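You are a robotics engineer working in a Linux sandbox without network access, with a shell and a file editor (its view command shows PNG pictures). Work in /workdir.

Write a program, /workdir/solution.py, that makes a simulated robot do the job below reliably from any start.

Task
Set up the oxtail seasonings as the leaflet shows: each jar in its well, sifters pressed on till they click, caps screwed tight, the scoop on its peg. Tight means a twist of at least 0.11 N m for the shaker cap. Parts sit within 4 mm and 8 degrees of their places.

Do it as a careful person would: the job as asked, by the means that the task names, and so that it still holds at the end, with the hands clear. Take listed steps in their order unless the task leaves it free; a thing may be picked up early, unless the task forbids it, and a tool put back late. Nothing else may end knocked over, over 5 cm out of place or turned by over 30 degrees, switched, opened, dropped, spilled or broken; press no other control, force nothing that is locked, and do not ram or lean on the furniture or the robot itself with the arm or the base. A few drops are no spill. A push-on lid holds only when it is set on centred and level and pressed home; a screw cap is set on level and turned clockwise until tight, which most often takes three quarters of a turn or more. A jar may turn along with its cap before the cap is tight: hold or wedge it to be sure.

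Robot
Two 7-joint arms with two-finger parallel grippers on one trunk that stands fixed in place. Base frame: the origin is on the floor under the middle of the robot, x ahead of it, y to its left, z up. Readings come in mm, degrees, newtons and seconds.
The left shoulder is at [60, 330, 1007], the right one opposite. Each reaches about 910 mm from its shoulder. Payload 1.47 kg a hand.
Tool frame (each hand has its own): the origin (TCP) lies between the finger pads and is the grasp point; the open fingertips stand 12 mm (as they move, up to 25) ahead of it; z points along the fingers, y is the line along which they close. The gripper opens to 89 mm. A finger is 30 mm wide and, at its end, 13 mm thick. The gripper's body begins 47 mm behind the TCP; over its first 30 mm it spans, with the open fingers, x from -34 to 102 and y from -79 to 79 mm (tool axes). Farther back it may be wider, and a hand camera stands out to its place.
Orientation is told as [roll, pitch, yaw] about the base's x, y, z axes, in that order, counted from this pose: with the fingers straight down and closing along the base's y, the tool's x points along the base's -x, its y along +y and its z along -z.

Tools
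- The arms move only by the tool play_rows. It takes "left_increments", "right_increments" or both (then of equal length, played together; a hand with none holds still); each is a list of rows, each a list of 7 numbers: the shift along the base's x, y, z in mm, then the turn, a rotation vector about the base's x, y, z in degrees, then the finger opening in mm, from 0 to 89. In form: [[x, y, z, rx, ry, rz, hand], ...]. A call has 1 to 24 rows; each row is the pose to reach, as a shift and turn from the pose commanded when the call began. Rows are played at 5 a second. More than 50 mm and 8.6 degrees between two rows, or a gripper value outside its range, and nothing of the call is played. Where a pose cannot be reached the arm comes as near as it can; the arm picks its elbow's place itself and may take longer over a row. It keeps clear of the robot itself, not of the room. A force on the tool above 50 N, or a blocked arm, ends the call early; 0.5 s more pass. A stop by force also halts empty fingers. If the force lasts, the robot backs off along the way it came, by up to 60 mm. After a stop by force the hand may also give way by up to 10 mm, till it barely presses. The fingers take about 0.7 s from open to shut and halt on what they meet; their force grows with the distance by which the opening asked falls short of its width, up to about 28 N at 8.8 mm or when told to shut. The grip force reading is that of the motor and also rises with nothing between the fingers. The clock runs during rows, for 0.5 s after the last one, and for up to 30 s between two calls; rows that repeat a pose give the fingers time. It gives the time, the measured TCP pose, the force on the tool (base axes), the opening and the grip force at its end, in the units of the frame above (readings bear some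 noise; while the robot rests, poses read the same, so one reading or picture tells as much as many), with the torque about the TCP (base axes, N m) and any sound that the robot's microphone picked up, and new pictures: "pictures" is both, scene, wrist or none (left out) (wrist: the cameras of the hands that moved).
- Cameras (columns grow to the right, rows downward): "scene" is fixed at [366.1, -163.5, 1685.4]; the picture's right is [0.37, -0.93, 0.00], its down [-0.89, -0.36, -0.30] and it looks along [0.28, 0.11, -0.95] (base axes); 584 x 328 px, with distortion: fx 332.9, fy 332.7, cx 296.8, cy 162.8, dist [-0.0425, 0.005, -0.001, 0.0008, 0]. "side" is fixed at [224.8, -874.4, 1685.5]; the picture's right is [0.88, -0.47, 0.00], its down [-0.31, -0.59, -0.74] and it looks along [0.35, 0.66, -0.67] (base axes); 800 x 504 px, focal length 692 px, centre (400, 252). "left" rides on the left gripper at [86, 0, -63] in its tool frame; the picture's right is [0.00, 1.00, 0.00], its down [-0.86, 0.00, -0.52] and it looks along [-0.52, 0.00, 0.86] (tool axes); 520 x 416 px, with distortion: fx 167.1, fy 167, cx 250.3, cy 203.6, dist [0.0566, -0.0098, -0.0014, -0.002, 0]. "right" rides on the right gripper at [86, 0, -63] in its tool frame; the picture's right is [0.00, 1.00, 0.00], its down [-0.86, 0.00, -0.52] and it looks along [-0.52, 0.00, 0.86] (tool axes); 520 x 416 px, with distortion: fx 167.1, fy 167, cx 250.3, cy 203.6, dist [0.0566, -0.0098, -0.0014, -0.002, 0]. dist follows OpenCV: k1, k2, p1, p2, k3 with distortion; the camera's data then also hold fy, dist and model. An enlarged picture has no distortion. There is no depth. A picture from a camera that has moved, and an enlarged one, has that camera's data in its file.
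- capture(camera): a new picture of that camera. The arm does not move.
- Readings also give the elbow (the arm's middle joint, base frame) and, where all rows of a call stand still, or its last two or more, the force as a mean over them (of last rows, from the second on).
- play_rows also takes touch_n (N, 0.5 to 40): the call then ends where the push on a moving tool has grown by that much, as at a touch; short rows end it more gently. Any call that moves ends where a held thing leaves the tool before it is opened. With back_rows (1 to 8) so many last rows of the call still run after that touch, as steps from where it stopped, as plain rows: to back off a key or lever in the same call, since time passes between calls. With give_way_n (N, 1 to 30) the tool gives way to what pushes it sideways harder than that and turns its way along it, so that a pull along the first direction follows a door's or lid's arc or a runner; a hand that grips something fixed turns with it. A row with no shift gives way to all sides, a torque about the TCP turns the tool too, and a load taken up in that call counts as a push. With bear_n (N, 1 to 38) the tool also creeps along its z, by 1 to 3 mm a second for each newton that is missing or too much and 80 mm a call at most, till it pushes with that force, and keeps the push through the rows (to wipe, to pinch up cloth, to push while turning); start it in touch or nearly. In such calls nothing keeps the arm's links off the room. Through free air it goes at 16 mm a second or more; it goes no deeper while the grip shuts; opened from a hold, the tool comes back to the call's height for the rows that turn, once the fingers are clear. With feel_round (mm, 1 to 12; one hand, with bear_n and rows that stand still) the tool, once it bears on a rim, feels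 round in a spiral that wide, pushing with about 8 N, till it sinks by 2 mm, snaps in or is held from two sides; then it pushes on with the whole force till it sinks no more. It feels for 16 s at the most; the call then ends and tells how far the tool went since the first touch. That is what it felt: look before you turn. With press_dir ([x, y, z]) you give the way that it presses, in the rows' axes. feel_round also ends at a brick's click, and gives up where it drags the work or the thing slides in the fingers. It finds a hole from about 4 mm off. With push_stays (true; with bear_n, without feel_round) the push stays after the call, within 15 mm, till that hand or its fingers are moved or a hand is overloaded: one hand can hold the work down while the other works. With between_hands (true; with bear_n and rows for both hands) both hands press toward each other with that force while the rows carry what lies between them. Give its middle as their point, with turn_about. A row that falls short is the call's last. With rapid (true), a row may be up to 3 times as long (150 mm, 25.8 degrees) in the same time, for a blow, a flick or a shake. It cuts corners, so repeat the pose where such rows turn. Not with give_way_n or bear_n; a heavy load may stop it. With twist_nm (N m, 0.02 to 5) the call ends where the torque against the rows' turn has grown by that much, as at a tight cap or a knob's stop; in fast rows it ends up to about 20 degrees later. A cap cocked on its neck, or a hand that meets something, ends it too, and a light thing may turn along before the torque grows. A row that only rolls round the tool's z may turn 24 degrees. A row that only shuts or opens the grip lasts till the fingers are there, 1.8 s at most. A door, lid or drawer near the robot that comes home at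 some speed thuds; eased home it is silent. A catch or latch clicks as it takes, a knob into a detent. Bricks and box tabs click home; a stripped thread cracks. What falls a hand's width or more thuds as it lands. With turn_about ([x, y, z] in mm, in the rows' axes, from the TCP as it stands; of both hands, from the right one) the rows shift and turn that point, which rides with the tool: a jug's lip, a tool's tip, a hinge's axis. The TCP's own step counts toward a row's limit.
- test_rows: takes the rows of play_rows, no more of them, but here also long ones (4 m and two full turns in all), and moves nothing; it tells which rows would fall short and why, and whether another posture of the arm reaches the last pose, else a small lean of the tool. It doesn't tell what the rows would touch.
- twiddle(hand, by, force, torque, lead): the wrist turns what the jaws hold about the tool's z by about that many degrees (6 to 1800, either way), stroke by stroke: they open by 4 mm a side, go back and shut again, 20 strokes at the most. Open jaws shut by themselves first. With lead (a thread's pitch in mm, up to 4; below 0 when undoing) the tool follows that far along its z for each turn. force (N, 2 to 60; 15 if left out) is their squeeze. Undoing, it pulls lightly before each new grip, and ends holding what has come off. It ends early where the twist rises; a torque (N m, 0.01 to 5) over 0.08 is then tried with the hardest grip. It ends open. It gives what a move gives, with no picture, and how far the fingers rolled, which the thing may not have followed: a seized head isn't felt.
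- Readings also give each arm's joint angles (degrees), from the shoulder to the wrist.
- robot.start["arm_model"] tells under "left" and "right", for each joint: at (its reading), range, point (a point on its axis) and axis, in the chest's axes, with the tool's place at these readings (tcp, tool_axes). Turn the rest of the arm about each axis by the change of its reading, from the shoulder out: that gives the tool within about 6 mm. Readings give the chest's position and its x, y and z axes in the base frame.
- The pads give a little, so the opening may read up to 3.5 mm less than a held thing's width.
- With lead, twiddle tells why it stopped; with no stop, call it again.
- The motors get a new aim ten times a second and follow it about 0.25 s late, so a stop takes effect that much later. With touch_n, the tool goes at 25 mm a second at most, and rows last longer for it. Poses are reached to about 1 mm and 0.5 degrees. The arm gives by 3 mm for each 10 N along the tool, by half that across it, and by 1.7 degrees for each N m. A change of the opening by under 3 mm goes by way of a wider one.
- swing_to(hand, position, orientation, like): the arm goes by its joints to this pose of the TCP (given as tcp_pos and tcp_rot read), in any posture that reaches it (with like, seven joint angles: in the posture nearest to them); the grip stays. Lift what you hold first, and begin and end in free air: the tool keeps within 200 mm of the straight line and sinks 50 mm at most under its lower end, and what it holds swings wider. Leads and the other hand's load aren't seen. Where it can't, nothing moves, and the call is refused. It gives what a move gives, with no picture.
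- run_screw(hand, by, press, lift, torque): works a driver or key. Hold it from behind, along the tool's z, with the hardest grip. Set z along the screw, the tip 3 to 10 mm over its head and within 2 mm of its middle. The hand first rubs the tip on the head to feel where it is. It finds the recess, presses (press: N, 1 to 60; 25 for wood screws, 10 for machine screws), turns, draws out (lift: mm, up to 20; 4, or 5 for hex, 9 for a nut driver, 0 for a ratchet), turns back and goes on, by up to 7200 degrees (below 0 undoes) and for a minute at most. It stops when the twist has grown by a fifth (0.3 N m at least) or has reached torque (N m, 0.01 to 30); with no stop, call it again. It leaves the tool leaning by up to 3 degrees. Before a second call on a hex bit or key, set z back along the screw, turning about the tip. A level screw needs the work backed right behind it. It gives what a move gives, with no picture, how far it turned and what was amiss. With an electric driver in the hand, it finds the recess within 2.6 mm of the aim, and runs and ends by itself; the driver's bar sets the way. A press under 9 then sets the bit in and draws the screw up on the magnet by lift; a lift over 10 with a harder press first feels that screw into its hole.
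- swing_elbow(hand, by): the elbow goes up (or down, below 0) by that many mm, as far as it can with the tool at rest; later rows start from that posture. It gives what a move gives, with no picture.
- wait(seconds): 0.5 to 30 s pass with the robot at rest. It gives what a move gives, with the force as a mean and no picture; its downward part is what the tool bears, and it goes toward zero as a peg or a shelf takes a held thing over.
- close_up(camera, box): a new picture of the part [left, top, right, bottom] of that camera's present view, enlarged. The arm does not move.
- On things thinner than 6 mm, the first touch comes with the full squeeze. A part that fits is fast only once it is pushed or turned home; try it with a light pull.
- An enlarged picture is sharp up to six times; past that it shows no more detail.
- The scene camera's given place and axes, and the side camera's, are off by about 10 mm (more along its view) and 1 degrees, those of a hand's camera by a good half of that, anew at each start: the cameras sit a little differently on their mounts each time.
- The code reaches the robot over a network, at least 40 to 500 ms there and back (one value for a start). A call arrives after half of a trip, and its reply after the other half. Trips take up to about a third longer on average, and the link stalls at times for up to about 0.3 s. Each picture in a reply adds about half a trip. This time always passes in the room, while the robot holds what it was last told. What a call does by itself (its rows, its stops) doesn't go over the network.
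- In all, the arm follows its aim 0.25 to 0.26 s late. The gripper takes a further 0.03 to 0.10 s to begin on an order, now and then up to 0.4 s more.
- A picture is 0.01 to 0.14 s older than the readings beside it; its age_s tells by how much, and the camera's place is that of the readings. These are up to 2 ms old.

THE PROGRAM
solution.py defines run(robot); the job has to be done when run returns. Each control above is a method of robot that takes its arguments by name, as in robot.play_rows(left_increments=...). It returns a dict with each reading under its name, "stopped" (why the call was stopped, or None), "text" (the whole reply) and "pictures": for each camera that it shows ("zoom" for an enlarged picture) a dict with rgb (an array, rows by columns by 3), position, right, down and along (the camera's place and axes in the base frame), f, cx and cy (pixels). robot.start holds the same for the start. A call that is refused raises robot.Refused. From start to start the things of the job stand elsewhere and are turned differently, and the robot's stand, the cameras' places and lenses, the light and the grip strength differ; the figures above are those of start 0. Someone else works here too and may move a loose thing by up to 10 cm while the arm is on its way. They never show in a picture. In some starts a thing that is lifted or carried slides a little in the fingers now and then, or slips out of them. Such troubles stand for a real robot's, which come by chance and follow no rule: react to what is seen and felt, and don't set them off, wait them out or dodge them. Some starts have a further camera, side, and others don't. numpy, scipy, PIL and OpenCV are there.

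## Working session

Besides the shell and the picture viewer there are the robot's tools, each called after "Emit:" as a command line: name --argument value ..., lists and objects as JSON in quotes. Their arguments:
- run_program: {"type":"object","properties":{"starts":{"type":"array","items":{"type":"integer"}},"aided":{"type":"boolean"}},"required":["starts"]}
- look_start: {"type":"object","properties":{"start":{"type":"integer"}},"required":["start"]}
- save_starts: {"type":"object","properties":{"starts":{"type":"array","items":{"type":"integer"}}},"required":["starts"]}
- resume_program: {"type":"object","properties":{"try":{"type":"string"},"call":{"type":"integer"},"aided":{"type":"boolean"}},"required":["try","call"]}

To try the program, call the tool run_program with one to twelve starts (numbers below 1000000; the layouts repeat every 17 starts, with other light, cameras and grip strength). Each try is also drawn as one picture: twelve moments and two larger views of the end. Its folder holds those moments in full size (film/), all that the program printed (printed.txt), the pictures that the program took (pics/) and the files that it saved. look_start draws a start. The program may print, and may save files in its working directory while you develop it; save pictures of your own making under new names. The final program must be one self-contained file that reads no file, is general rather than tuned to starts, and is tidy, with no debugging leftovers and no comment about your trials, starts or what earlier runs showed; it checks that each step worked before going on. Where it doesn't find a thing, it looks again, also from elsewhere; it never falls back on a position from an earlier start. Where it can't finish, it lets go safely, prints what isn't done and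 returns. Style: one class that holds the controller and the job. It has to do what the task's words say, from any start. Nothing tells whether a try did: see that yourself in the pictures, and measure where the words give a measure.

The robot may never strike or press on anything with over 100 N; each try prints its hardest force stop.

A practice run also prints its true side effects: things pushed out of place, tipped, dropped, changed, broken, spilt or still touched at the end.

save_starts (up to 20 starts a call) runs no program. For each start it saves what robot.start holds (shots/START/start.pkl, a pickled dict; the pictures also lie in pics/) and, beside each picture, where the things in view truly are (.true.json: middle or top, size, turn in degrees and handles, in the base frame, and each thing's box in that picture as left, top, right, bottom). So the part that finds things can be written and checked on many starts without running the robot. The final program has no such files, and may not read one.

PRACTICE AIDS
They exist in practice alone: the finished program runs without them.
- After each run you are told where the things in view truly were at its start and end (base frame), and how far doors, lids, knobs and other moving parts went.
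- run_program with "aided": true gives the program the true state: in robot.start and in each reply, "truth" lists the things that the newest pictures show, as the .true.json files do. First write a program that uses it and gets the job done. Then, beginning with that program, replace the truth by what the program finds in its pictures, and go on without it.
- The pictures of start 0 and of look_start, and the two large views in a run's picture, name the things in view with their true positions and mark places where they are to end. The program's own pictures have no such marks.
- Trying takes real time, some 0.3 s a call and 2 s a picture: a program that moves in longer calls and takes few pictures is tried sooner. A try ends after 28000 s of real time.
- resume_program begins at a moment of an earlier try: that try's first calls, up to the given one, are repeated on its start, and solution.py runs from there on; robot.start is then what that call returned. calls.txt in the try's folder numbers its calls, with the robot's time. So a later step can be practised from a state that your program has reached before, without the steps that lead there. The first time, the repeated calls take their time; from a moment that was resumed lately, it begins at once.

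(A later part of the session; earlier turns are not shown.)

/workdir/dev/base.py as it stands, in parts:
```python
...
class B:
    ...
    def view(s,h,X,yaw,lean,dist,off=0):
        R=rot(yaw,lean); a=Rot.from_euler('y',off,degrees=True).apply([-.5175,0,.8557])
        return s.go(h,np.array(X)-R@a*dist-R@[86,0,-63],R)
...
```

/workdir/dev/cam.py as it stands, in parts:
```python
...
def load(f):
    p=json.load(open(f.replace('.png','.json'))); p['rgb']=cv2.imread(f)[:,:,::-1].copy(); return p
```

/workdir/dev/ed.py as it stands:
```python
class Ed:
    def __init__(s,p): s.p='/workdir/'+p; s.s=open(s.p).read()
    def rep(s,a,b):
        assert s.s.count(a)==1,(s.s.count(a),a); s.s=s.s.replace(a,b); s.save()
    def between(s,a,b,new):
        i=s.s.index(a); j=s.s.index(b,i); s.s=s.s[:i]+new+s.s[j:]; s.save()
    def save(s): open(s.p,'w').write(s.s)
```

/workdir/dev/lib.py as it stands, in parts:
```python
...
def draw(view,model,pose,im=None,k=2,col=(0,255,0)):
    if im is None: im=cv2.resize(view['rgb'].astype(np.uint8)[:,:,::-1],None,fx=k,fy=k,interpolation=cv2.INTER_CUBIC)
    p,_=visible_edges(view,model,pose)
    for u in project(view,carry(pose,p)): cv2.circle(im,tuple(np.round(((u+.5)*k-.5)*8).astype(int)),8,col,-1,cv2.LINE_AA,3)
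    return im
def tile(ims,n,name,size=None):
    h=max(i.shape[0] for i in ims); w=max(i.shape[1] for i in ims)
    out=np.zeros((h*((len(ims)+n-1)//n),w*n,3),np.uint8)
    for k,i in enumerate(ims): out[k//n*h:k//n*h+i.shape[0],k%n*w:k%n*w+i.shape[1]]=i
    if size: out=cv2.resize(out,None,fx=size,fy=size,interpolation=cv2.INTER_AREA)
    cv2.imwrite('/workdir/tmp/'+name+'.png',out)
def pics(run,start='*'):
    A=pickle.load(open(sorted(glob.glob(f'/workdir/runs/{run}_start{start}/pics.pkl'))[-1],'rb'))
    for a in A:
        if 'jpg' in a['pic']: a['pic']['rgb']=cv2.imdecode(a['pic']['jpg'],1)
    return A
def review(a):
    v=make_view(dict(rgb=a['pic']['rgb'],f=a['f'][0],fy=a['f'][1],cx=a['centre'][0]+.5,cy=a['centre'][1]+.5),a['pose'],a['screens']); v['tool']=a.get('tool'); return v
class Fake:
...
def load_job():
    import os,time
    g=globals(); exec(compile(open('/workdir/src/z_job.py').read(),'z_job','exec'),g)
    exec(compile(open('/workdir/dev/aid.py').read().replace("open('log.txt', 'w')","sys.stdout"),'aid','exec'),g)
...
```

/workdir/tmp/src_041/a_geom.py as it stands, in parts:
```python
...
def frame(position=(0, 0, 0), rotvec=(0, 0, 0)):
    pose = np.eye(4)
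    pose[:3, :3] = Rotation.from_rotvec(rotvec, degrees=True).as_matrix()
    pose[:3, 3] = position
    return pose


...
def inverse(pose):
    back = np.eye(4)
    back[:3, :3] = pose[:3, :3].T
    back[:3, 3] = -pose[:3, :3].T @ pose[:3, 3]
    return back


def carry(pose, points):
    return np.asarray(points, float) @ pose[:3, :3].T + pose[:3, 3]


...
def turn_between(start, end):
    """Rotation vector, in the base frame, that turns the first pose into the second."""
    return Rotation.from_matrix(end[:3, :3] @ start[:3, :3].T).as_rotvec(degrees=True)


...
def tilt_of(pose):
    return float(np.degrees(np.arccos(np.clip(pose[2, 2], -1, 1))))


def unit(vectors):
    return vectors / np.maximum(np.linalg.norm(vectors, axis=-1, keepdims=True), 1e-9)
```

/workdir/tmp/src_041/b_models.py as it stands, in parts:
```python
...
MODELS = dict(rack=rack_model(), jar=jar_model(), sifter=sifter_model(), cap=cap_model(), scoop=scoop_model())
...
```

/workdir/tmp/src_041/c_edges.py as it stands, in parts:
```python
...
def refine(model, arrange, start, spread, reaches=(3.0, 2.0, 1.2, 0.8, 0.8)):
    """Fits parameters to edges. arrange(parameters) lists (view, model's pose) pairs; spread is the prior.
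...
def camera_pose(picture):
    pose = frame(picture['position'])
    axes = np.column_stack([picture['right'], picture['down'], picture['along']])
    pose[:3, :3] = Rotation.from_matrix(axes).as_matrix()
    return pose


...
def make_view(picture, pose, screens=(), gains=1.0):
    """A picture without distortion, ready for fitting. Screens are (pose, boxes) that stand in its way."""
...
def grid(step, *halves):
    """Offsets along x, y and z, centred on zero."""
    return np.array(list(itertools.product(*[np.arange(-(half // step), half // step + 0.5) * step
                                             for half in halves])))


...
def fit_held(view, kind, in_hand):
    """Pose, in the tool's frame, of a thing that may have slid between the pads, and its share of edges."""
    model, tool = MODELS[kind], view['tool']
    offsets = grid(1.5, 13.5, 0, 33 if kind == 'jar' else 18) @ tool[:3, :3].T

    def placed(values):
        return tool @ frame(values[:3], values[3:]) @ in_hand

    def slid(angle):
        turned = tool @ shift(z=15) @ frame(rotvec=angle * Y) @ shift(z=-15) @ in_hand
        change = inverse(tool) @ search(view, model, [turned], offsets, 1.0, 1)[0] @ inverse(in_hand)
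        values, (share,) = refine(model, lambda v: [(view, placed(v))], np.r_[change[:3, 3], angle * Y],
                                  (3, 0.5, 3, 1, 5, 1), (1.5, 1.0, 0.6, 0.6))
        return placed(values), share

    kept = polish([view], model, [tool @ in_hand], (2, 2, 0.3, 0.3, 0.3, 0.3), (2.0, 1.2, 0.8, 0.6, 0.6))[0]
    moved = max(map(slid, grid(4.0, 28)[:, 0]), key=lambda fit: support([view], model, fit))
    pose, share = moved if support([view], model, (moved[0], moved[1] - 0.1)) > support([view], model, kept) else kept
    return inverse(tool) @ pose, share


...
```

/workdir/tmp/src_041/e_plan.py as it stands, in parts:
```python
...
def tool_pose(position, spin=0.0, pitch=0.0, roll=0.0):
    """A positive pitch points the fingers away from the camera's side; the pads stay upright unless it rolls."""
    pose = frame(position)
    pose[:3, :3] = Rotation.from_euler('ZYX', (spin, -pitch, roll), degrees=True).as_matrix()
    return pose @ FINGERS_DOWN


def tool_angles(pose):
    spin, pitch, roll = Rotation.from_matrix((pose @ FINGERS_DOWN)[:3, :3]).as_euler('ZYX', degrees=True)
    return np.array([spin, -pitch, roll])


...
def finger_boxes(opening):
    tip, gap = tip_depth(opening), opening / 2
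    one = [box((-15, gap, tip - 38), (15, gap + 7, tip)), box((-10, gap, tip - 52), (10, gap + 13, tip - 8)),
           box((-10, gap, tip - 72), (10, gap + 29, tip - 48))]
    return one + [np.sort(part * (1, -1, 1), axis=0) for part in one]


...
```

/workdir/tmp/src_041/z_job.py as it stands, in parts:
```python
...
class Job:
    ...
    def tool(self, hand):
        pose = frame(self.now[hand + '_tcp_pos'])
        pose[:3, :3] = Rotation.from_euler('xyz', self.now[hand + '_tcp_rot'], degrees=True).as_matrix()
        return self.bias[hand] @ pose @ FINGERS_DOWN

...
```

```bash
cd /workdir; cat dev/lib.py; cat dev/show.py; cat runs/041_start170/pics/088_zoom.json; sed -n 1,150p src/c_edges.py; sed -n 1,111p src/b_models.py
```

```text
import glob,pickle,sys,json
for f in sorted(glob.glob('/workdir/src/[a-y]_*.py')): exec(compile(open(f).read(),f,'exec'))
np.set_printoptions(precision=2,suppress=True,linewidth=170)
def draw(view,model,pose,im=None,k=2,col=(0,255,0)):
    if im is None: im=cv2.resize(view['rgb'].astype(np.uint8)[:,:,::-1],None,fx=k,fy=k,interpolation=cv2.INTER_CUBIC)
    p,_=visible_edges(view,model,pose)
    for u in project(view,carry(pose,p)): cv2.circle(im,tuple(np.round(((u+.5)*k-.5)*8).astype(int)),8,col,-1,cv2.LINE_AA,3)
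    return im
def tile(ims,n,name,size=None):
    h=max(i.shape[0] for i in ims); w=max(i.shape[1] for i in ims)
    out=np.zeros((h*((len(ims)+n-1)//n),w*n,3),np.uint8)
    for k,i in enumerate(ims): out[k//n*h:k//n*h+i.shape[0],k%n*w:k%n*w+i.shape[1]]=i
    if size: out=cv2.resize(out,None,fx=size,fy=size,interpolation=cv2.INTER_AREA)
    cv2.imwrite('/workdir/tmp/'+name+'.png',out)
def pics(run,start='*'):
    A=pickle.load(open(sorted(glob.glob(f'/workdir/runs/{run}_start{start}/pics.pkl'))[-1],'rb'))
    for a in A:
        if 'jpg' in a['pic']: a['pic']['rgb']=cv2.imdecode(a['pic']['jpg'],1)
    return A
def review(a):
    v=make_view(dict(rgb=a['pic']['rgb'],f=a['f'][0],fy=a['f'][1],cx=a['centre'][0]+.5,cy=a['centre'][1]+.5),a['pose'],a['screens']); v['tool']=a.get('tool'); return v
class Fake:
    def __init__(s,n): s.start=pickle.load(open(f'/workdir/shots/{n}/start.pkl','rb'))
def load_job():
    import os,time
    g=globals(); exec(compile(open('/workdir/src/z_job.py').read(),'z_job','exec'),g)
    exec(compile(open('/workdir/dev/aid.py').read().replace("open('log.txt', 'w')","sys.stdout"),'aid','exec'),g)
def state(run,start,key=None,call=None):
    S=pickle.load(open(sorted(glob.glob(f'/workdir/runs/{run}_start{start}/states.pkl'))[-1],'rb'))
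    k=[k for k in S if k[0]==key and (call is None or k[1]==call)][0]
    j=Job(Fake(int(start)%17 if int(start)>56 else int(start))); j.__dict__.update(S[k][0]); return j,S[k][1]
exec(open('/workdir/dev/lib.py').read())
A=pics(sys.argv[1],sys.argv[2]); ims=[]
for i in sys.argv[3].split(','):
    a=A[int(i)]; im=a['pic']['rgb'][:,:,::-1].copy()
    if 'fit' in a and len(sys.argv)<6:
        K={'curry':'jar','allspice':'jar','red':'cap','green':'cap','scoop':'scoop'}.get(a['name'],'sifter')
        im=draw(review(a),MODELS[K],a['fit'],k=1)
    ims.append(im)
tile(ims,min(3,len(ims)),'a',float(sys.argv[4]) if len(sys.argv)>4 else 0.8)
{"position": [747.7, -80.1, 973.6], "right": [0.001, -1.0, 0.0013], "down": [-0.9878, -0.0011, -0.1557], "along": [0.1557, -0.0012, -0.9878], "f": 369.9, "cx": 250.4, "cy": 80.8, "age_s": 0.049}

# ---------------------------------------------------------------- fitting wire models to pictures

ENOUGH_EDGES = 0.5


def project(view, points):
    """Pixels of points given in the frame that view['pose'] (the camera's pose) is told in."""
    local = (points - view['pose'][:3, 3]) @ view['pose'][:3, :3]
    return local[..., :2] / np.maximum(local[..., 2:], 1e-3) * view['f'] + view['centre']


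def sample(image, pixels):
    flat = pixels.reshape(-1, pixels.shape[-2], 2).astype(np.float32)
    parts = [cv2.remap(image, chunk, None, cv2.INTER_LINEAR, borderMode=cv2.BORDER_REPLICATE)
             for chunk in np.array_split(flat, len(flat) // 30000 + 1)]
    return np.concatenate(parts).reshape(pixels.shape[:-1] + image.shape[2:])


def in_picture(view, pixels, margin=3.0):
    size = np.array(view['rgb'].shape[1::-1])
    return np.all((pixels > margin) & (pixels < size - 1 - margin), axis=-1)


def hidden(eye, points, pose, boxes):
    """Which points are behind one of the boxes, rows of (low corner, high corner) in the given pose."""
    back = inverse(pose)
    eye, ray = carry(back, eye), carry(back, points) - carry(back, eye)
    ray = np.where(np.abs(ray) < 1e-9, 1e-9, ray)
    mask = np.zeros(points.shape[:-1], bool)
    for low, high in boxes:
        a, b = (low - eye) / ray, (high - eye) / ray
        enter, leave = np.minimum(a, b).max(-1), np.maximum(a, b).min(-1)
        mask |= (enter < leave) & (enter < 1) & (leave > 0)
    return mask


def visible_edges(view, model, pose):
    """Points and directions, in the model's frame, of the edges that the camera can see."""
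    eye = carry(inverse(pose), view['pose'][:3, 3])
    edges = model['edges']
    for (x, y), radius, low, high in model.get('tubes', ()):
        away = np.hypot(eye[0] - x, eye[1] - y)
        if away > 1.5 * radius:
            for side in (-1, 1):
                angle = np.arctan2(eye[1] - y, eye[0] - x) + side * np.arccos(radius / away)
                foot = np.array([x + radius * np.cos(angle), y + radius * np.sin(angle), 0])
                edges = np.concatenate([edges, line(foot + low * Z, foot + high * Z, unit(eye - foot), step=2.5)])
    sight = unit(eye - edges[:, 0])
    facing = np.maximum((sight * edges[:, 2]).sum(1), (sight * edges[:, 3]).sum(1)) > 0.12
    points = carry(pose, edges[:, 0])
    keep = facing & in_picture(view, project(view, points))
    for place, boxes in [(pose, model.get('solids', ()))] + view['screens']:
        keep &= ~hidden(view['pose'][:3, 3], points, place, boxes)
    return edges[keep, 0], edges[keep, 1]


def pixels_per_mm(view, point):
    return view['f'][0] / max((point - view['pose'][:3, 3]) @ view['pose'][:3, 2], 1.0)


def edge_scores(view, model, pose, offsets, blur):
    """How well the pose, shifted by each of the offsets, lays the model's edges on the picture's, from 0 to 1."""
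    middle = frame(offsets[len(offsets) // 2]) @ pose
    points, along = visible_edges(view, model, middle)
    if len(points) < 12:
        return np.zeros(len(offsets))
    pick = np.linspace(0, len(points) - 1, min(len(points), 160)).astype(int)
    points, along = points[pick], along[pick]
    sigma = max(0.8, blur * pixels_per_mm(view, middle[:3, 3]))
    key = round(np.log2(sigma) * 3)
    if key not in view['fields']:
        smooth = cv2.GaussianBlur(view['tone'], (0, 0), sigma)
        gx, gy = (cv2.Sobel(smooth, cv2.CV_32F, *order) * (sigma / 8) for order in ((1, 0), (0, 1)))
        view['fields'][key] = [np.float32(product.sum(2)) for product in (gx * gx, gx * gy, gy * gy)]
    local = carry(inverse(view['pose']) @ pose, points).astype(np.float32)
    x, y, z = local.T[:, None] + (offsets @ view['pose'][:3, :3]).astype(np.float32).T[..., None]
    (fx, fy), (cx, cy) = view['f'].tolist(), view['centre'].tolist()
    xx, xy, yy = (cv2.remap(field, x / z * fx + cx, y / z * fy + cy, cv2.INTER_LINEAR) for field in view['fields'][key])
    tangent = unit(project(view, carry(middle, points + along)) - project(view, carry(middle, points)))
    tx, ty = tangent.astype(np.float32).T
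    across = np.maximum(xx * (ty * ty) - xy * (2 * tx * ty) + yy * (tx * tx), 0)
    strength = np.maximum(np.sqrt(across) - np.sqrt(np.maximum(xx + yy - across, 0)), 0)
    return (strength / (strength + 0.05)).mean(1)


def match_edges(view, model, pose, reach):
    """For each visible edge point, the picture's edge within reach (mm) across it."""
    points, along = visible_edges(view, model, pose)
    if len(points) == 0:
        return points, np.zeros((0, 2)), np.zeros(0), 0
    pixels = project(view, carry(pose, points))
    tangent = unit(project(view, carry(pose, points + along)) - pixels)
    normal = tangent[:, ::-1] * (-1, 1)
    span = max(2.0, reach * pixels_per_mm(view, carry(pose, points.mean(0))))
    steps = np.arange(-np.ceil(span) - 1.5, np.ceil(span) + 1.6, 0.5)
    grid = (pixels[:, None, None] + steps[:, None, None] * normal[:, None, None]
            + np.arange(-2.0, 2.1)[:, None] * tangent[:, None, None])
    profile = sample(view['smooth'], grid).mean(2)
    slope = np.linalg.norm(profile[:, 2:] - profile[:, :-2], axis=2) / (profile.mean((1, 2))[:, None] + 30)
    offsets = steps[2:-2]
    before, here, after = slope[:, :-2], slope[:, 1:-1], slope[:, 2:]
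    peaks = (here >= before) & (here > after) & (here > 0.025)
    merit = peaks * np.sqrt(here) * np.exp(-(offsets / span) ** 2)
    best, rows = merit.argmax(1), np.arange(len(points))
    a, b, c = before[rows, best], here[rows, best], after[rows, best]
    found = merit[rows, best] > 0
    offset = offsets[best] + 0.25 * (c - a) / np.maximum(2 * b - a - c, 1e-9)
    level = (pixels * normal).sum(1) + offset
    return points[found], normal[found], level[found], len(points)


def refine(model, arrange, start, spread, reaches=(3.0, 2.0, 1.2, 0.8, 0.8)):
    """Fits parameters to edges. arrange(parameters) lists (view, model's pose) pairs; spread is the prior.

    Returns the parameters and, for each view, the share of the visible edge points that were met.
    """
    start, spread = np.asarray(start, float), np.asarray(spread, float)
    values = start

    def misses(trial):
        return [((project(view, carry(pose, points)) * normal).sum(1) - level) / noise
                for (view, pose), (points, normal, level, _), noise in zip(arrange(trial), matches, noises)]

    for reach in reaches:
        matches = [match_edges(view, model, pose, reach) for view, pose in arrange(values)]
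        noises = [max(0.5, 0.25 * reach * pixels_per_mm(view, pose[:3, 3])) for view, pose in arrange(values)]
        values = least_squares(
            lambda trial: np.concatenate([np.sign(m) * np.sqrt(np.log1p(m * m)) for m in misses(trial)]
                                         + [(trial - start) / spread]),
            values, x_scale=spread, max_nfev=12).x
    return values, [float((np.abs(m) < 2).sum() / max(match[3], 12)) for m, match in zip(misses(values), matches)]


def tones(rgb):
    """Log brightness, log red over green and log green over blue."""
    red, green, blue = np.moveaxis(np.log(rgb + 20), -1, 0)
    return np.stack([(red + green + blue) / 3, red - green, green - blue], -1)


def camera_pose(picture):
    pose = frame(picture['position'])
    axes = np.column_stack([picture['right'], picture['down'], picture['along']])
    pose[:3, :3] = Rotation.from_matrix(axes).as_matrix()
    return pose


def lens_matrix(picture):
    return np.array([[picture['f'], 0, picture['cx'] - 0.5],


# ---------------------------------------------------------------- wire models
# An edge point is four vectors: its place, its direction and the normals of the two faces that meet there.

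def line(start, end, face=Z, other=None, step=4.0):
    start, end = np.asarray(start, float), np.asarray(end, float)
    count = max(2, int(np.linalg.norm(end - start) / step))
    return np.array([[start + (end - start) * (k + 0.5) / count, unit(end - start), face,
                      face if other is None else other] for k in range(count)])


def ring(centre, radius, count, face=Z, wall=0.0, axes=(X, Y)):
    """A circle. It shows where its flat face does (if it has one) or its wall (1 outward, -1 inward)."""
    edges = []
    for angle in np.arange(count) * 2 * np.pi / count:
        out = np.cos(angle) * axes[0] + np.sin(angle) * axes[1]
        edges.append([centre + radius * out, np.cos(angle) * axes[1] - np.sin(angle) * axes[0],
                      wall * out if face is None else face, wall * out])
    return np.array(edges)


def box(low, high):
    return np.array([low, high], float)


def around(edges, turns):
    return np.concatenate([edges @ upright((0, 0, 0), 360.0 * k / turns)[:3, :3].T for k in range(turns)])


# Rack frame: origin on the table under the plate's middle, x from the scoop's ledge toward the wells.
PLATE_TOP, BLOCK_TOP = 7.7, 35.9
WELLS = {'curry': (27.1, 44.0), 'allspice': (27.1, -44.0)}
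PEG = (-40.3, -60.2)
JAR_HEIGHT, SIFTER_HEIGHT, CAP_HEIGHT, HANDLE_HEIGHT = 101.0, 9.0, 23.0, 12.0
# Scoop frame: origin under its middle, x from the bowl toward the hole.
HOLE_X, BOWL_X = 60.0, -50.5


def rack_model():
    front, step, back, half = -61.2, -7.1, 61.0, 82.1
    edges = [line((front, -half, PLATE_TOP), (front, half, PLATE_TOP)),
             line((step, -half, PLATE_TOP), (step, half, PLATE_TOP), -X),
             line((step, -half, BLOCK_TOP), (step, half, BLOCK_TOP)),
             line((back, -half, BLOCK_TOP), (back, half, BLOCK_TOP))]
    edges += [ring((step, y, 23.3), 8.0, 20, -X, axes=(Y, Z)) for y in (66.2, -22.3)]
    for side in (-1, 1):
        edges += [line((front, side * half, PLATE_TOP), (step, side * half, PLATE_TOP)),
                  line((step, side * half, BLOCK_TOP), (back, side * half, BLOCK_TOP)),
                  line((-10.5, side * 104.1, 2.2), (12.3, side * 104.1, 2.2))]
        edges += [line((x, side * 84, 2.2), (x, side * 104.1, 2.2)) for x in (-10.5, 12.3)]
    for x, y in WELLS.values():
        mouth = around(line((24.2, -20, 33.5), (24.2, 20, 33.5), -X), 4)
        mouth[:, 0] += (x, y, 0)
        edges.append(mouth)
    walls = [((step, -half), (0.5, half)), ((54, -half), (back, half)), ((step, -17), (back, 17)),
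             ((step, 71), (back, half)), ((step, -half), (back, -71))]
    return dict(edges=np.concatenate(edges), period=360.0,
                solids=[box(np.r_[low, 0] + 0.4, np.r_[high, BLOCK_TOP] - 0.4) for low, high in walls])


def jar_label():
    edges = [line((23.3, -18.1, z), (23.3, 18.1, z), X, step=3) for z in (36.7, 61.9)]
    return edges + [line((23.3, y, 36.7), (23.3, y, 61.9), X, step=2) for y in (-18.1, 18.1)]


def jar_model():
    face = jar_label() + [line((21.0, -16, 6.5), (21.0, 16, 6.5), X),
                          line((20.75, -16, 77.8), (20.75, 16, 77.8), step=3)]
    return dict(edges=np.concatenate([around(np.concatenate(face), 4), ring(92.3 * Z, 14.8, 40)]),
                solids=[box((-14, -14, 79), (14, 14, 91))], period=90.0)


def fallen_jar_model():
    """A jar with the whole outline of its powder, which tells its neck from its foot."""
    face = jar_label() + [line((21.0, -16, 6.5), (21.0, 16, 6.5), X, -Z), line((20.5, 20.5, 8), (20.5, 20.5, 34), X, Y),
                          line((20.75, -16, 77.8), (20.75, 16, 77.8), Z, X, step=3)]
    return dict(edges=np.concatenate([around(np.concatenate(face), 4), ring(92.3 * Z, 14.8, 40, Z, 1)]),
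                solids=[box((-14, -14, 79), (14, 14, 91)), box((-19, -19, 8), (19, 19, 76))],
                tubes=[((0, 0), 14.8, 80, 92)], period=90.0)


def sifter_model():
    top = SIFTER_HEIGHT * Z
    return dict(edges=np.concatenate([ring(top, 19.0, 48, Z, 1), ring(0.3 * Z, 19.0, 48, -Z, 1), ring(top, 2.1, 8),
                                      ring(0 * Z, 17.3, 48, -Z), ring(top - 1.5 * Z, 2.1, 8, -Z)]),
                tubes=[((0, 0), 19.0, 1, 8)], period=None)


def cap_model():
    return dict(edges=np.concatenate([ring(23.2 * Z, 22.05, 48, Z, 1), ring(0 * Z, 22.9, 48, -Z, 1),
                                      ring(0 * Z, 19.9, 48, -Z)]),
                tubes=[((0, 0), 22.9, 2, 20)], period=None)


def scoop_model():
    half, end = 7.6, 69.4
    edges = [ring((BOWL_X, 0, 18.1), 17.9, 40), ring((BOWL_X, 0, 16.5), 17.9, 40, -Z),
             ring((BOWL_X, 0, 0), 13.8, 20, -Z)]
    for z, face in ((HANDLE_HEIGHT, Z), (0.2, -Z)):
        edges += [ring((HOLE_X, 0, z), 4.0, 12, face), line((end, -half, z), (end, half, z), face, X, step=2)]
        edges += [line((-28, side * half, z), (end, side * half, z), face, side * Y) for side in (-1, 1)]
    return dict(edges=np.concatenate(edges), period=360.0)


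MODELS = dict(rack=rack_model(), jar=jar_model(), sifter=sifter_model(), cap=cap_model(), scoop=scoop_model())
FALLEN_MODELS = dict(MODELS, jar=fallen_jar_model())
MIDDLE = dict(jar=JAR_HEIGHT / 2, sifter=SIFTER_HEIGHT / 2, cap=CAP_HEIGHT / 2, scoop=HANDLE_HEIGHT / 2)
# How a fallen thing may lie: the step between its turns about the upright, and its turns about its own x.
ATTITUDES = dict(jar=(7.5, (0, 90)), sifter=(24, range(0, 181, 20)), cap=(20, range(0, 181, 18)),
                 scoop=(4, (0, 90, 180, 270)))
```

```bash
cd /workdir; cat > dev/replay170.py <<'E'
exec(open('/workdir/dev/lib.py').read()); load_job()
j=Job(Fake(0))
corr=frame([-5.0,2.9,-1.6],[0.48,0.31,0.39])
def view_of(n):
    p=json.load(open(f'/workdir/runs/041_start170/pics/{n}_zoom.json')); p['rgb']=cv2.imread(f'/workdir/runs/041_start170/pics/{n}_zoom.png')[:,:,::-1]
    told=camera_pose(p); v=make_view(p,told@corr); v['tool']=told@inverse(j.mount['left']); v['screens'].append((v['tool'],finger_boxes(46.0))); return v
ih=inverse(tool_pose((0,0,68),0,-40)); ims=[]
for n in ['088','100','112','124','136','148','159']:
    v=view_of(n)
    new,share=fit_held(v,'jar',ih)
    w=v['tool']@new
    print(n,'tool',v['tool'][:3,3],tool_angles(v['tool']),'share %.2f'%share,'in',new[:3,3],'turn',turn_between(ih,new),'world foot',w[:3,3],'tilt %.1f'%tilt_of(w))
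    ims.append(draw(v,MODELS['jar'],w,k=1))
    if share>.5: ih=new
tile(ims,3,'a',1.0)
E
python3 dev/replay170.py
```

```text
088 tool [721.49 -80.12 869.39] [-179.93  -40.12    0.13] share 0.81 in [-39.27   2.05  55.55] turn [-1.36  4.04 -1.13] world foot [727.26 -82.3  801.6 ] tilt 4.6
100 tool [727.34 -80.76 869.12] [179.28 -47.36  -1.21] share 0.71 in [-38.6    2.15  55.42] turn [-0.13 -0.01  0.16] world foot [741.98 -81.92 803.16] tilt 11.4
112 tool [726.47 -78.68 868.93] [178.46 -47.42  -1.94] share 0.81 in [-43.37   0.77  50.32] turn [ 1.15 -5.79  0.55] world foot [734.19 -77.96 802.95] tilt 5.7
124 tool [725.68 -82.58 869.06] [178.97 -47.65  -0.86] share 0.93 in [-52.45  -0.37  40.43] turn [ 0.45 -9.2   0.41] world foot [720.24 -81.51 803.07] tilt 3.4
136 tool [726.19 -83.33 868.01] [-179.23  -51.08    0.91] share 0.85 in [-52.53  -0.21  39.83] turn [ 0.03 -0.52 -0.14] world foot [724.19 -83.78 802.12] tilt 0.7
148 tool [724.43 -81.21 866.64] [-179.88  -51.75    0.14] share 0.89 in [-52.62  -0.28  38.99] turn [ 0.2  -0.76 -0.07] world foot [722.48 -81.04 801.18] tilt 0.5
159 tool [562.55   1.19 833.59] [ 89.42 -52.53  -0.33] share 0.87 in [-41.52   0.64  53.81] turn [-0.81 15.61 -0.11] world foot [562.05 -16.26 767.9 ] tilt 15.9
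```

View /workdir/tmp/a.png

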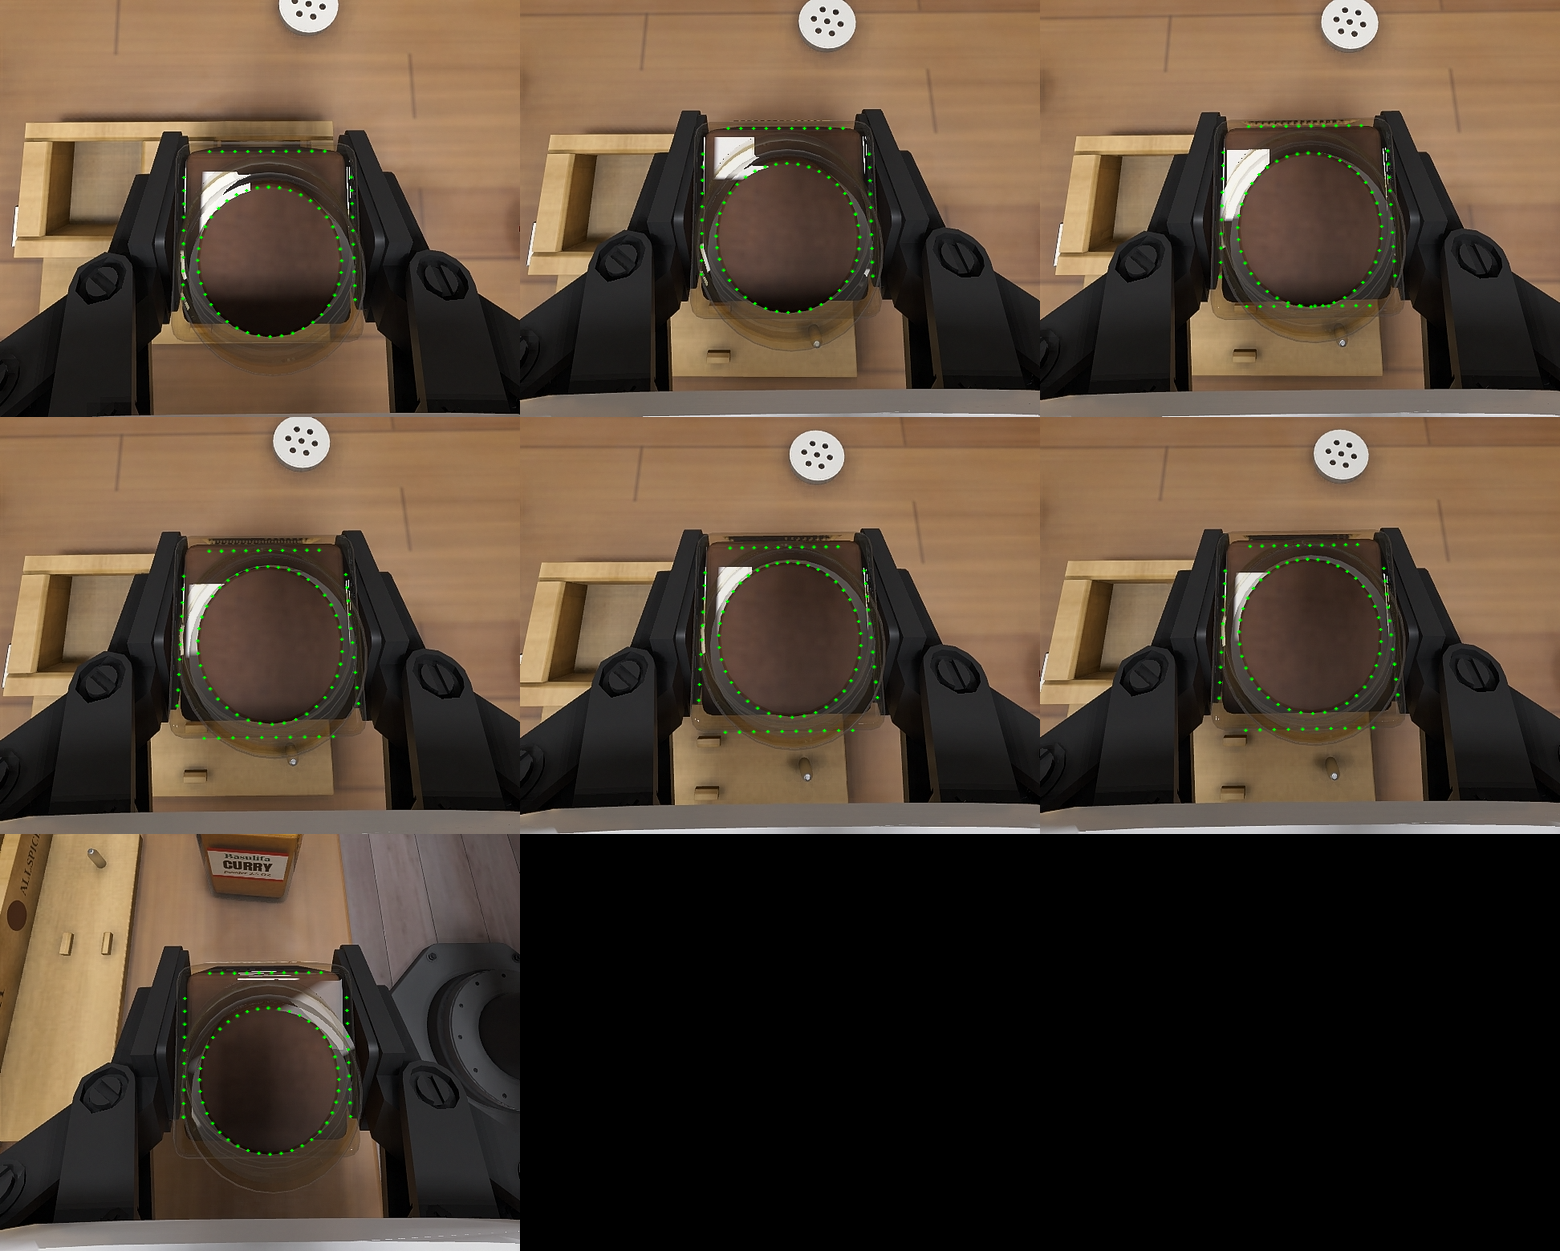

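```bash
cd /workdir; grep -l "held thing left" runs/0[2-4]*/log.txt | sed 's/.*start//; s/\/.*//' | sort -n | uniq -c | tr '\n' ' '; echo; cat > dev/heldset.py <<'E'
exec(open('/workdir/dev/lib.py').read())
import os
out=[]
for f in sorted(glob.glob('/workdir/runs/0[2-4]*/pics.pkl')):
    try: A=pickle.load(open(f,'rb'))
    except Exception: continue
    for i,a in enumerate(A):
        if a.get('held') in ('curry','allspice') and a.get('name')==a['held'] and 'guess' in a and 'args' not in a and 'jpg' in a['pic']:
            a['id']=f.split('/')[-2]+':%d'%i; out.append(a)
pickle.dump(out,open('/workdir/tmp/heldjars.pkl','wb'))
print(len(out),sum(bool(a['truth']) for a in out))
for a in out:
    eye=carry(inverse(a['guess']),a['pose'][:3,3])-(0,0,85); ang=np.degrees(np.arctan2(np.hypot(*eye[:2]),eye[2]))
    ch=inverse(a['tool'])@a['fit']; g=inverse(a['tool'])@a['guess']
    d=np.linalg.norm(turn_between(g,ch)); m=np.linalg.norm(carry(ch,68*Z)-carry(g,68*Z))
    t=[t for t in a['truth'] or [] if a['held'] in t['name'] and 'jar' in t['name']]
    if d>2 or m>3: print(a['id'],'view %.0f'%ang,'turn %.0f'%d,'moved',carry(ch,68*Z)-carry(g,68*Z),*( ['err',carry(a['fit'],50.3*Z)-t[0]['centre'],'tilt %.0f/%s'%(tilt_of(a['fit']),t[0]['tilt'])] if t else []))
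E
python3 dev/heldset.py
```

```text
      1 3       1 9       1 15       1 104       1 106       1 115       1 117       1 119       1 126       1 130       1 133       1 135       1 170 
154 53
031_start115:26 view 52 turn 5 moved [-5.57 -0.56 10.86]
031_start116:26 view 56 turn 2 moved [ 4.13  0.58 -0.78]
031_start117:26 view 48 turn 1 moved [-0.18  0.46  5.09]
031_start118:22 view 44 turn 3 moved [-3.04 -0.33  2.53]
031_start122:22 view 65 turn 1 moved [-2.59 -1.19  4.09]
033_start126:26 view 49 turn 2 moved [-0.65 -0.03  5.42]
033_start126:59 view 64 turn 14 moved [-9.85  0.21 10.38]
033_start126:60 view 78 turn 27 moved [-8.45 -0.97 -1.61]
033_start126:97 view 65 turn 1 moved [0.62 0.06 6.95]
033_start127:26 view 43 turn 3 moved [-2.43  0.36  5.26]
033_start136:22 view 15 turn 4 moved [-0.11  0.02  0.09]
033_start136:23 view 20 turn 20 moved [ 5.2   0.02 -2.47]
034_start5:34 view 107 turn 4 moved [1.04 0.75 2.28] err [-0.06  1.44 -1.93] tilt 4/0
034_start7:34 view 110 turn 5 moved [ 0.79 -1.13  1.4 ] err [-0.71  0.8  -1.61] tilt 5/0
035_start138:26 view 51 turn 1 moved [ 0.4  -0.13 18.37]
035_start139:22 view 66 turn 0 moved [0.05 0.42 4.17]
035_start140:26 view 42 turn 3 moved [-2.88 -0.94  3.64]
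035_start141:23 view 25 turn 6 moved [0.5  0.43 2.09]
035_start142:26 view 52 turn 2 moved [ 4.12 -0.35 18.27]
035_start142:27 view 40 turn 2 moved [-4.56 -0.41  6.47]
035_start142:31 view 41 turn 8 moved [ 0.41  0.03 19.29]
037_start153:24 view 16 turn 7 moved [-2.83  0.19  2.82]
037_start159:27 view 49 turn 1 moved [ 3.46  0.35 -0.76]
037_start159:31 view 38 turn 1 moved [ 7.24  0.15 -2.64]
038_start15:23 view 57 turn 2 moved [ 5.5   0.28 16.06] err [3.7  0.12 8.1 ] tilt 2/0
038_start15:29 view 45 turn 1 moved [-5.09 -0.13  7.63] err [0.71 0.1  0.54] tilt 1/2
039_start3:35 view 106 turn 4 moved [-0.1   0.08  1.57] err [ 0.36  0.28 -2.2 ] tilt 4/1
040_start5:65 view 107 turn 4 moved [4.82 0.94 2.04] err [ 0.59  0.86 -1.63] tilt 4/1
040_start7:124 view 110 turn 1 moved [-2.53 -0.7   3.97] err [-0.2   0.01  0.29] tilt 1/1
040_start7:148 view 63 turn 1 moved [ 0.13 -1.1   3.22] err [ 0.12 -0.95  0.53] tilt 0/0
040_start9:70 view 60 turn 3 moved [1.72 0.11 1.92] err [ 1.42 -0.86  0.55] tilt 3/0
040_start9:74 view 42 turn 18 moved [-2.66 -0.37 29.29] err [ -6.17 -11.14   7.42] tilt 4/1
040_start9:75 view 51 turn 24 moved [-18.52  -0.58   9.76] err [ 7.47 10.86 -1.14] tilt 21/0
040_start9:91 view 42 turn 8 moved [-10.02  -0.46  22.69] err [ 0.47 -1.69  3.73] tilt 8/9
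040_start9:93 view 44 turn 2 moved [-3.09 -0.85  4.3 ] err [ 0.32 -1.06  0.12] tilt 1/1
```

```bash
cd /workdir; for x in 033_start136:22 035_start141:23 037_start153:24 035_start142:31 031_start115:26; do r=${x%:*}; p=${x#*:}; echo == $x; grep -A14 "^  p$p held" runs/$r/log.txt | cut -c1-190 | grep -v '^  \.'; done; python3 - <<'E'
import pickle
exec(open('/workdir/dev/lib.py').read())
A=pickle.load(open('/workdir/tmp/heldjars.pkl','rb'))
angs=[]
for a in A:
    eye=carry(inverse(a['guess']),a['pose'][:3,3])-(0,0,85); angs.append(np.degrees(np.arctan2(np.hypot(*eye[:2]),eye[2])))
print(np.histogram(angs,[0,10,20,30,35,40,45,50,60,70,180]))
E
```

```text
== 033_start136:22
  p22 held True 0.91 [3.5,1.9,2.9] 4 prior  now 
>seat_jar left [722,-84,747] @69
  ! 157s #70 l n12 {'touch_n': 6} at[719.3,-83.4,842.0] a[180,-36,-2] e[-1.9,0.3,33.5,0.3] F[0.2,0.9,-1.5] T[-0.01,0.01,0.05] w45.9 j[46,55,-16] the force on the tool changed by as much
>feel_in left 8 @70
  ! 174s #71 l n3 {'bear_n': 8,'feel_round': 5,'press_dir': [0,0,-1]} at[726.4,-84.0,829.9] a[-179,-36,-1] e[7.1,-0.6,-12.1,1.2] F[0.1,-2.6,5.6] T[-0.24,0.18,-0.03] w45.9 j[45,58,-16]   firs
  ! 176s #72 l n3  at[726.4,-84.0,829.9] a[-179,-36,-1] e[0.0,0.0,-3.7,0.1] F[1.8,-4.6,1.9] T[-0.29,0.06,0.01] w45.9 j[46,58,-16] 
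<seat_jar False
  ! 178s #73 l n7  at[725.8,-79.1,850.7] a[-179,-36,-2] e[-0.6,4.9,-5.3,1.0] F[0.0,0.2,-1.9] T[0.02,-0.02,-0.02] w45.9 j[46,55,-16] 
>hover left [722,-84,747] 32.5 @73
  p23 held True 0.79 [-11.4,-0.3,-19.9] 20 prior  now 
== 035_start141:23
  p23 held True 0.69 [6.3,0.3,5.1] 6 prior  now 
>seat_jar left [721,67,747] @70
  ! 138s #71 l n12 {'touch_n': 6} at[721.3,66.8,842.6] a[90,-24,0] e[0.0,-1.1,31.3,0.2] F[0.1,0.4,-0.3] T[0.04,0.05,0.03] w46.2 j[-2,56,30] the force on the tool changed by as much
>feel_in left 8 @71
  ! 146s #72 l n3 {'bear_n': 8,'feel_round': 5,'press_dir': [0,0,-1]} at[722.4,64.4,818.2] a[89,-26,0] e[1.1,-2.4,-24.4,2.1] F[0.0,0.0,4.2] T[-0.04,0.03,0.05] w46.2 j[-3,58,31] it sank and b
>confirm left allspice [721,67,747] @74
  p24 examine left allspice 0.79 moved [0.4,1.2,0.0]  
>put curry @75
>take curry left [150.0,-0.0,-0.0] [0.0,0.0,68.0] @75
== 037_start153:24
  p24 held True 0.77 [3.8,0.9,7.7] 7 prior  now 
>seat_jar right [720,-84,747] @79
  ! 161s #80 r n12 {'touch_n': 6} at[721.7,-83.6,844.8] a[-179,-33,-1] e[0.7,-0.2,31.8,0.3] F[1.9,-1.5,-0.5] T[-0.03,-0.06,0.0] w45.7 j[32,38,-13] the force on the tool changed by as much
>feel_in right 8 @80
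  ! 166s #81 r n3 {'bear_n': 8,'feel_round': 5,'press_dir': [0,0,-1]} at[723.5,-83.8,820.2] a[-180,-34,0] e[1.8,-0.2,-24.6,1.4] F[0.9,-0.7,1.9] T[0.1,0.0,0.01] w45.7 j[34,42,-16] it sank and
>confirm right allspice [720,-84,747] @83
  p25 examine right allspice 0.85 moved [-0.1,0.2,0.0]  
>put curry @84
>take curry left [85.0,-15.0,-0.0] [0.0,0.0,68.0] @84
== 035_start142:31
  p31 held True 0.72 [-8.0,0.8,15.6] 8 prior  now 
>seat_jar left [721,-34,747] @124
  ! 269s #125 l n12 {'touch_n': 6} at[712.6,-33.9,842.5] a[180,-28,-1] e[1.1,0.1,16.9,0.2] F[1.7,0.4,0.0] T[-0.03,-0.02,-0.02] w45.8 j[43,49,-16] the force on the tool changed by as much
>feel_in left 8 @125
  ! 286s #126 l n3 {'bear_n': 8,'feel_round': 5,'press_dir': [0,0,-1]} at[717.1,-32.6,839.4] a[-180,-28,0] e[4.5,1.3,-3.1,0.6] F[0.9,0.3,6.0] T[-0.16,0.2,-0.09] w45.8 j[42,50,-15]   first to
  ! 288s #127 l n3  at[716.7,-32.5,839.5] a[-180,-28,0] e[-0.4,0.1,-3.9,0.2] F[1.9,-4.7,0.9] T[-0.23,-0.05,-0.14] w45.8 j[42,50,-15] 
  ! 293s #129 l n6  at[689.2,-26.5,889.6] a[-180,-28,0] e[0.8,5.9,-2.8,0.7] F[-0.2,0.1,0.4] T[-0.01,0.03,0.0] w57.7 j[45,40,-16] 
>confirm left allspice [721,-34,747] @129
  p32 examine left allspice 0.78 moved [-0.4,0.4,0.0]  
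>put first sifter curry @130
>take first sifter left [180.0,-10.0,-0.0] [0.8,0.0,27.6] @130
== 031_start115:26
  p26 held True 0.85 [0.5,-0.2,11.6] 5 prior  now 
<hover False
>hover left [722,16,747] 32.5 @89
  p27 held True 0.81 [-0.2,-0.2,0.0] 0 prior  now 
<hover False
>hover left [722,17,747] 32.5 @93
  p28 held True 0.83 [0.0,0.0,0.0] 0 prior  now 
<hover False
>hover left [722,15,747] 32.5 @97
(array([ 0,  3,  5,  8,  4, 20, 31, 61, 11, 11]), array([  0,  10,  20,  30,  35,  40,  45,  50,  60,  70, 180]))
```

```bash
cd /workdir; python3 - <<'E'
import sys; sys.path.insert(0,'dev')
from ed import Ed
e=Ed('src/c_edges.py')
e.rep("""    offsets = grid(1.5, 13.5, 0, 33 if kind == 'jar' else 18) @ tool[:3, :3].T
""","""    offsets = grid(1.5, 13.5, 0, 33 if kind == 'jar' else 18) @ tool[:3, :3].T
    # Seen along its axis, a jar does not show how it leans.
    end_on = kind == 'jar' and unit(carry(inverse(tool @ in_hand), view['pose'][:3, 3]) - 85 * Z)[2] > 0.85
    swing, spread = (0, (3, 0.5, 3, 0.3, 0.3, 0.3)) if end_on else (28, (3, 0.5, 3, 1, 5, 1))
""")
e.rep("""        values, (share,) = refine(model, lambda v: [(view, placed(v))], np.r_[change[:3, 3], angle * Y],
                                  (3, 0.5, 3, 1, 5, 1), (1.5, 1.0, 0.6, 0.6))
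""","""        values, (share,) = refine(model, lambda v: [(view, placed(v))], np.r_[change[:3, 3], angle * Y], spread,
                                  (1.5, 1.0, 0.6, 0.6))
""")
e.rep("grid(4.0, 28)[:, 0]","grid(4.0, swing)[:, 0]")
E
cat > dev/ev_endon.py <<'E'
exec(open('/workdir/dev/lib.py').read())
A=pickle.load(open('/workdir/tmp/heldjars.pkl','rb')); ims=[]
for a in A:
    eye=carry(inverse(a['guess']),a['pose'][:3,3])-(0,0,85); ang=np.degrees(np.arctan2(np.hypot(*eye[:2]),eye[2]))
    if ang>36: continue
    a['pic']['rgb']=cv2.imdecode(a['pic']['jpg'],1); v=review(a)
    g=inverse(a['tool'])@a['guess']; old=inverse(a['tool'])@a['fit']
    new,share=fit_held(v,'jar',g)
    t=[t for t in a['truth'] or [] if a['held'] in t['name'] and 'jar' in t['name']]
    print(a['id'],'view %.0f'%ang,'old turn',turn_between(g,old),'new %.2f'%share,turn_between(g,new),'foot moved',(a['tool']@new-a['guess'])[:3,3],*(['err',carry(a['tool']@new,50.3*Z)-t[0]['centre']] if t else []))
    ims.append(draw(v,MODELS['jar'],a['tool']@new,k=1))
tile(ims[:12],4,'a',0.7)
E
python3 dev/ev_endon.py; cp tmp/a.png tmp/b.png; python3 dev/replay170.py
```

```text
031_start116:30 view 34 old turn [0.04 1.21 0.57] new 0.70 [-0.58  2.28  0.93] foot moved [-1.03 -3.95 -2.6 ]
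031_start118:26 view 32 old turn [-0.04 -0.08  0.08] new 0.87 [-0.04 -0.03 -0.01] foot moved [-2.37  0.28  0.2 ]
031_start119:22 view 23 old turn [-0.07 -0.41  0.49] new 0.70 [-0.1  -0.44  0.39] foot moved [-0.1  -0.3   0.27]
031_start124:22 view 24 old turn [-0.26 -0.03  0.03] new 0.82 [-0.27 -0.06  0.02] foot moved [-0.13 -1.4   0.79]
033_start129:34 view 31 old turn [ 0.18 -0.05 -0.02] new 0.88 [ 0.18 -0.03 -0.1 ] foot moved [ 0.79  1.27 -0.3 ]
033_start133:30 view 32 old turn [ 0.04  0.17 -0.28] new 0.79 [ 0.04  0.14 -0.23] foot moved [-0.63 -2.3   0.75]
033_start136:22 view 15 old turn [-1.51  3.9  -0.7 ] new 0.61 [-0.52  0.05  0.1 ] foot moved [-0.69 -0.18  0.24]
033_start136:23 view 20 old turn [  0.89 -20.44  -0.49] new 0.75 [ 0.06 -0.23  0.  ] foot moved [ 9.51 -0.    3.91]
035_start141:23 view 25 old turn [ 0.29  5.5  -0.36] new 0.89 [-0.33 -0.08  0.14] foot moved [-0.73 -1.88  0.87]
035_start143:30 view 31 old turn [-0.31 -0.46  0.04] new 0.86 [-0.31 -0.47  0.05] foot moved [-1.53 -0.1   0.26]
035_start146:34 view 34 old turn [-0.35 -0.07  0.84] new 0.80 [-0.35 -0.06  0.8 ] foot moved [1.23 0.09 0.25]
037_start150:31 view 33 old turn [-0.83 -0.84 -0.18] new 0.71 [-0.21 -0.79 -0.07] foot moved [ 0.16  2.17 -0.04]
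037_start152:27 view 28 old turn [-0.28 -0.15 -0.11] new 0.83 [-0.29 -0.15 -0.09] foot moved [0.42 1.16 0.18]
037_start153:24 view 16 old turn [-1.05  6.93  0.45] new 0.64 [ 0.04 -0.41  0.02] foot moved [-1.27  0.27 -0.71]
037_start158:23 view 27 old turn [-0.2  -0.13 -0.17] new 0.78 [-0.15 -0.13 -0.15] foot moved [-0.26  2.87 -0.06]
038_start10:44 view 30 old turn [-0.55  0.06  0.33] new 0.90 [-0.57  0.07  0.29] foot moved [ 0.07  0.65 -0.05] err [0.75 0.31 0.43]
038_start7:31 view 35 old turn [-0.18 -0.23  0.38] new 0.76 [-0.08 -0.17  0.42] foot moved [-0.74  1.34  0.16] err [-0.91  0.54 -0.85]
088 tool [721.49 -80.12 869.39] [-179.93  -40.12    0.13] share 0.69 in [-43.46  -0.27  51.95] turn [-0.26  0.23 -0.12] world foot [721.73 -79.97 801.65] tilt 0.5
100 tool [727.34 -80.76 869.12] [179.28 -47.36  -1.21] share 0.72 in [-43.19   0.37  51.65] turn [-0.36 -0.23 -0.12] world foot [736.09 -80.14 802.37] tilt 7.4
112 tool [726.47 -78.68 868.93] [178.46 -47.42  -1.94] share 0.68 in [-42.49   0.73  51.44] turn [ 0.29 -0.72 -0.13] world foot [735.61 -77.91 802.84] tilt 6.8
124 tool [725.68 -82.58 869.06] [178.97 -47.65  -0.86] share 0.79 in [-41.01   0.44  51.56] turn [-0.11 -0.07  0.2 ] world foot [736.16 -82.43 804.01] tilt 6.9
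136 tool [726.19 -83.33 868.01] [-179.23  -51.08    0.91] share 0.85 in [-40.25  -0.17  51.3 ] turn [ 0.33 -0.08  0.19] world foot [740.82 -83.78 804.47] tilt 10.2
148 tool [724.43 -81.21 866.64] [-179.88  -51.75    0.14] share 0.82 in [-40.56  -0.15  50.73] turn [ 0.26 -0.64 -0.24] world foot [739.15 -81.16 803.38] tilt 10.2
159 tool [562.55   1.19 833.59] [ 89.42 -52.53  -0.33] share 0.76 in [-46.31   0.54  48.68] turn [-0.75 -0.14 -0.03] world foot [562.18  -9.27 767.22] tilt 10.9
```

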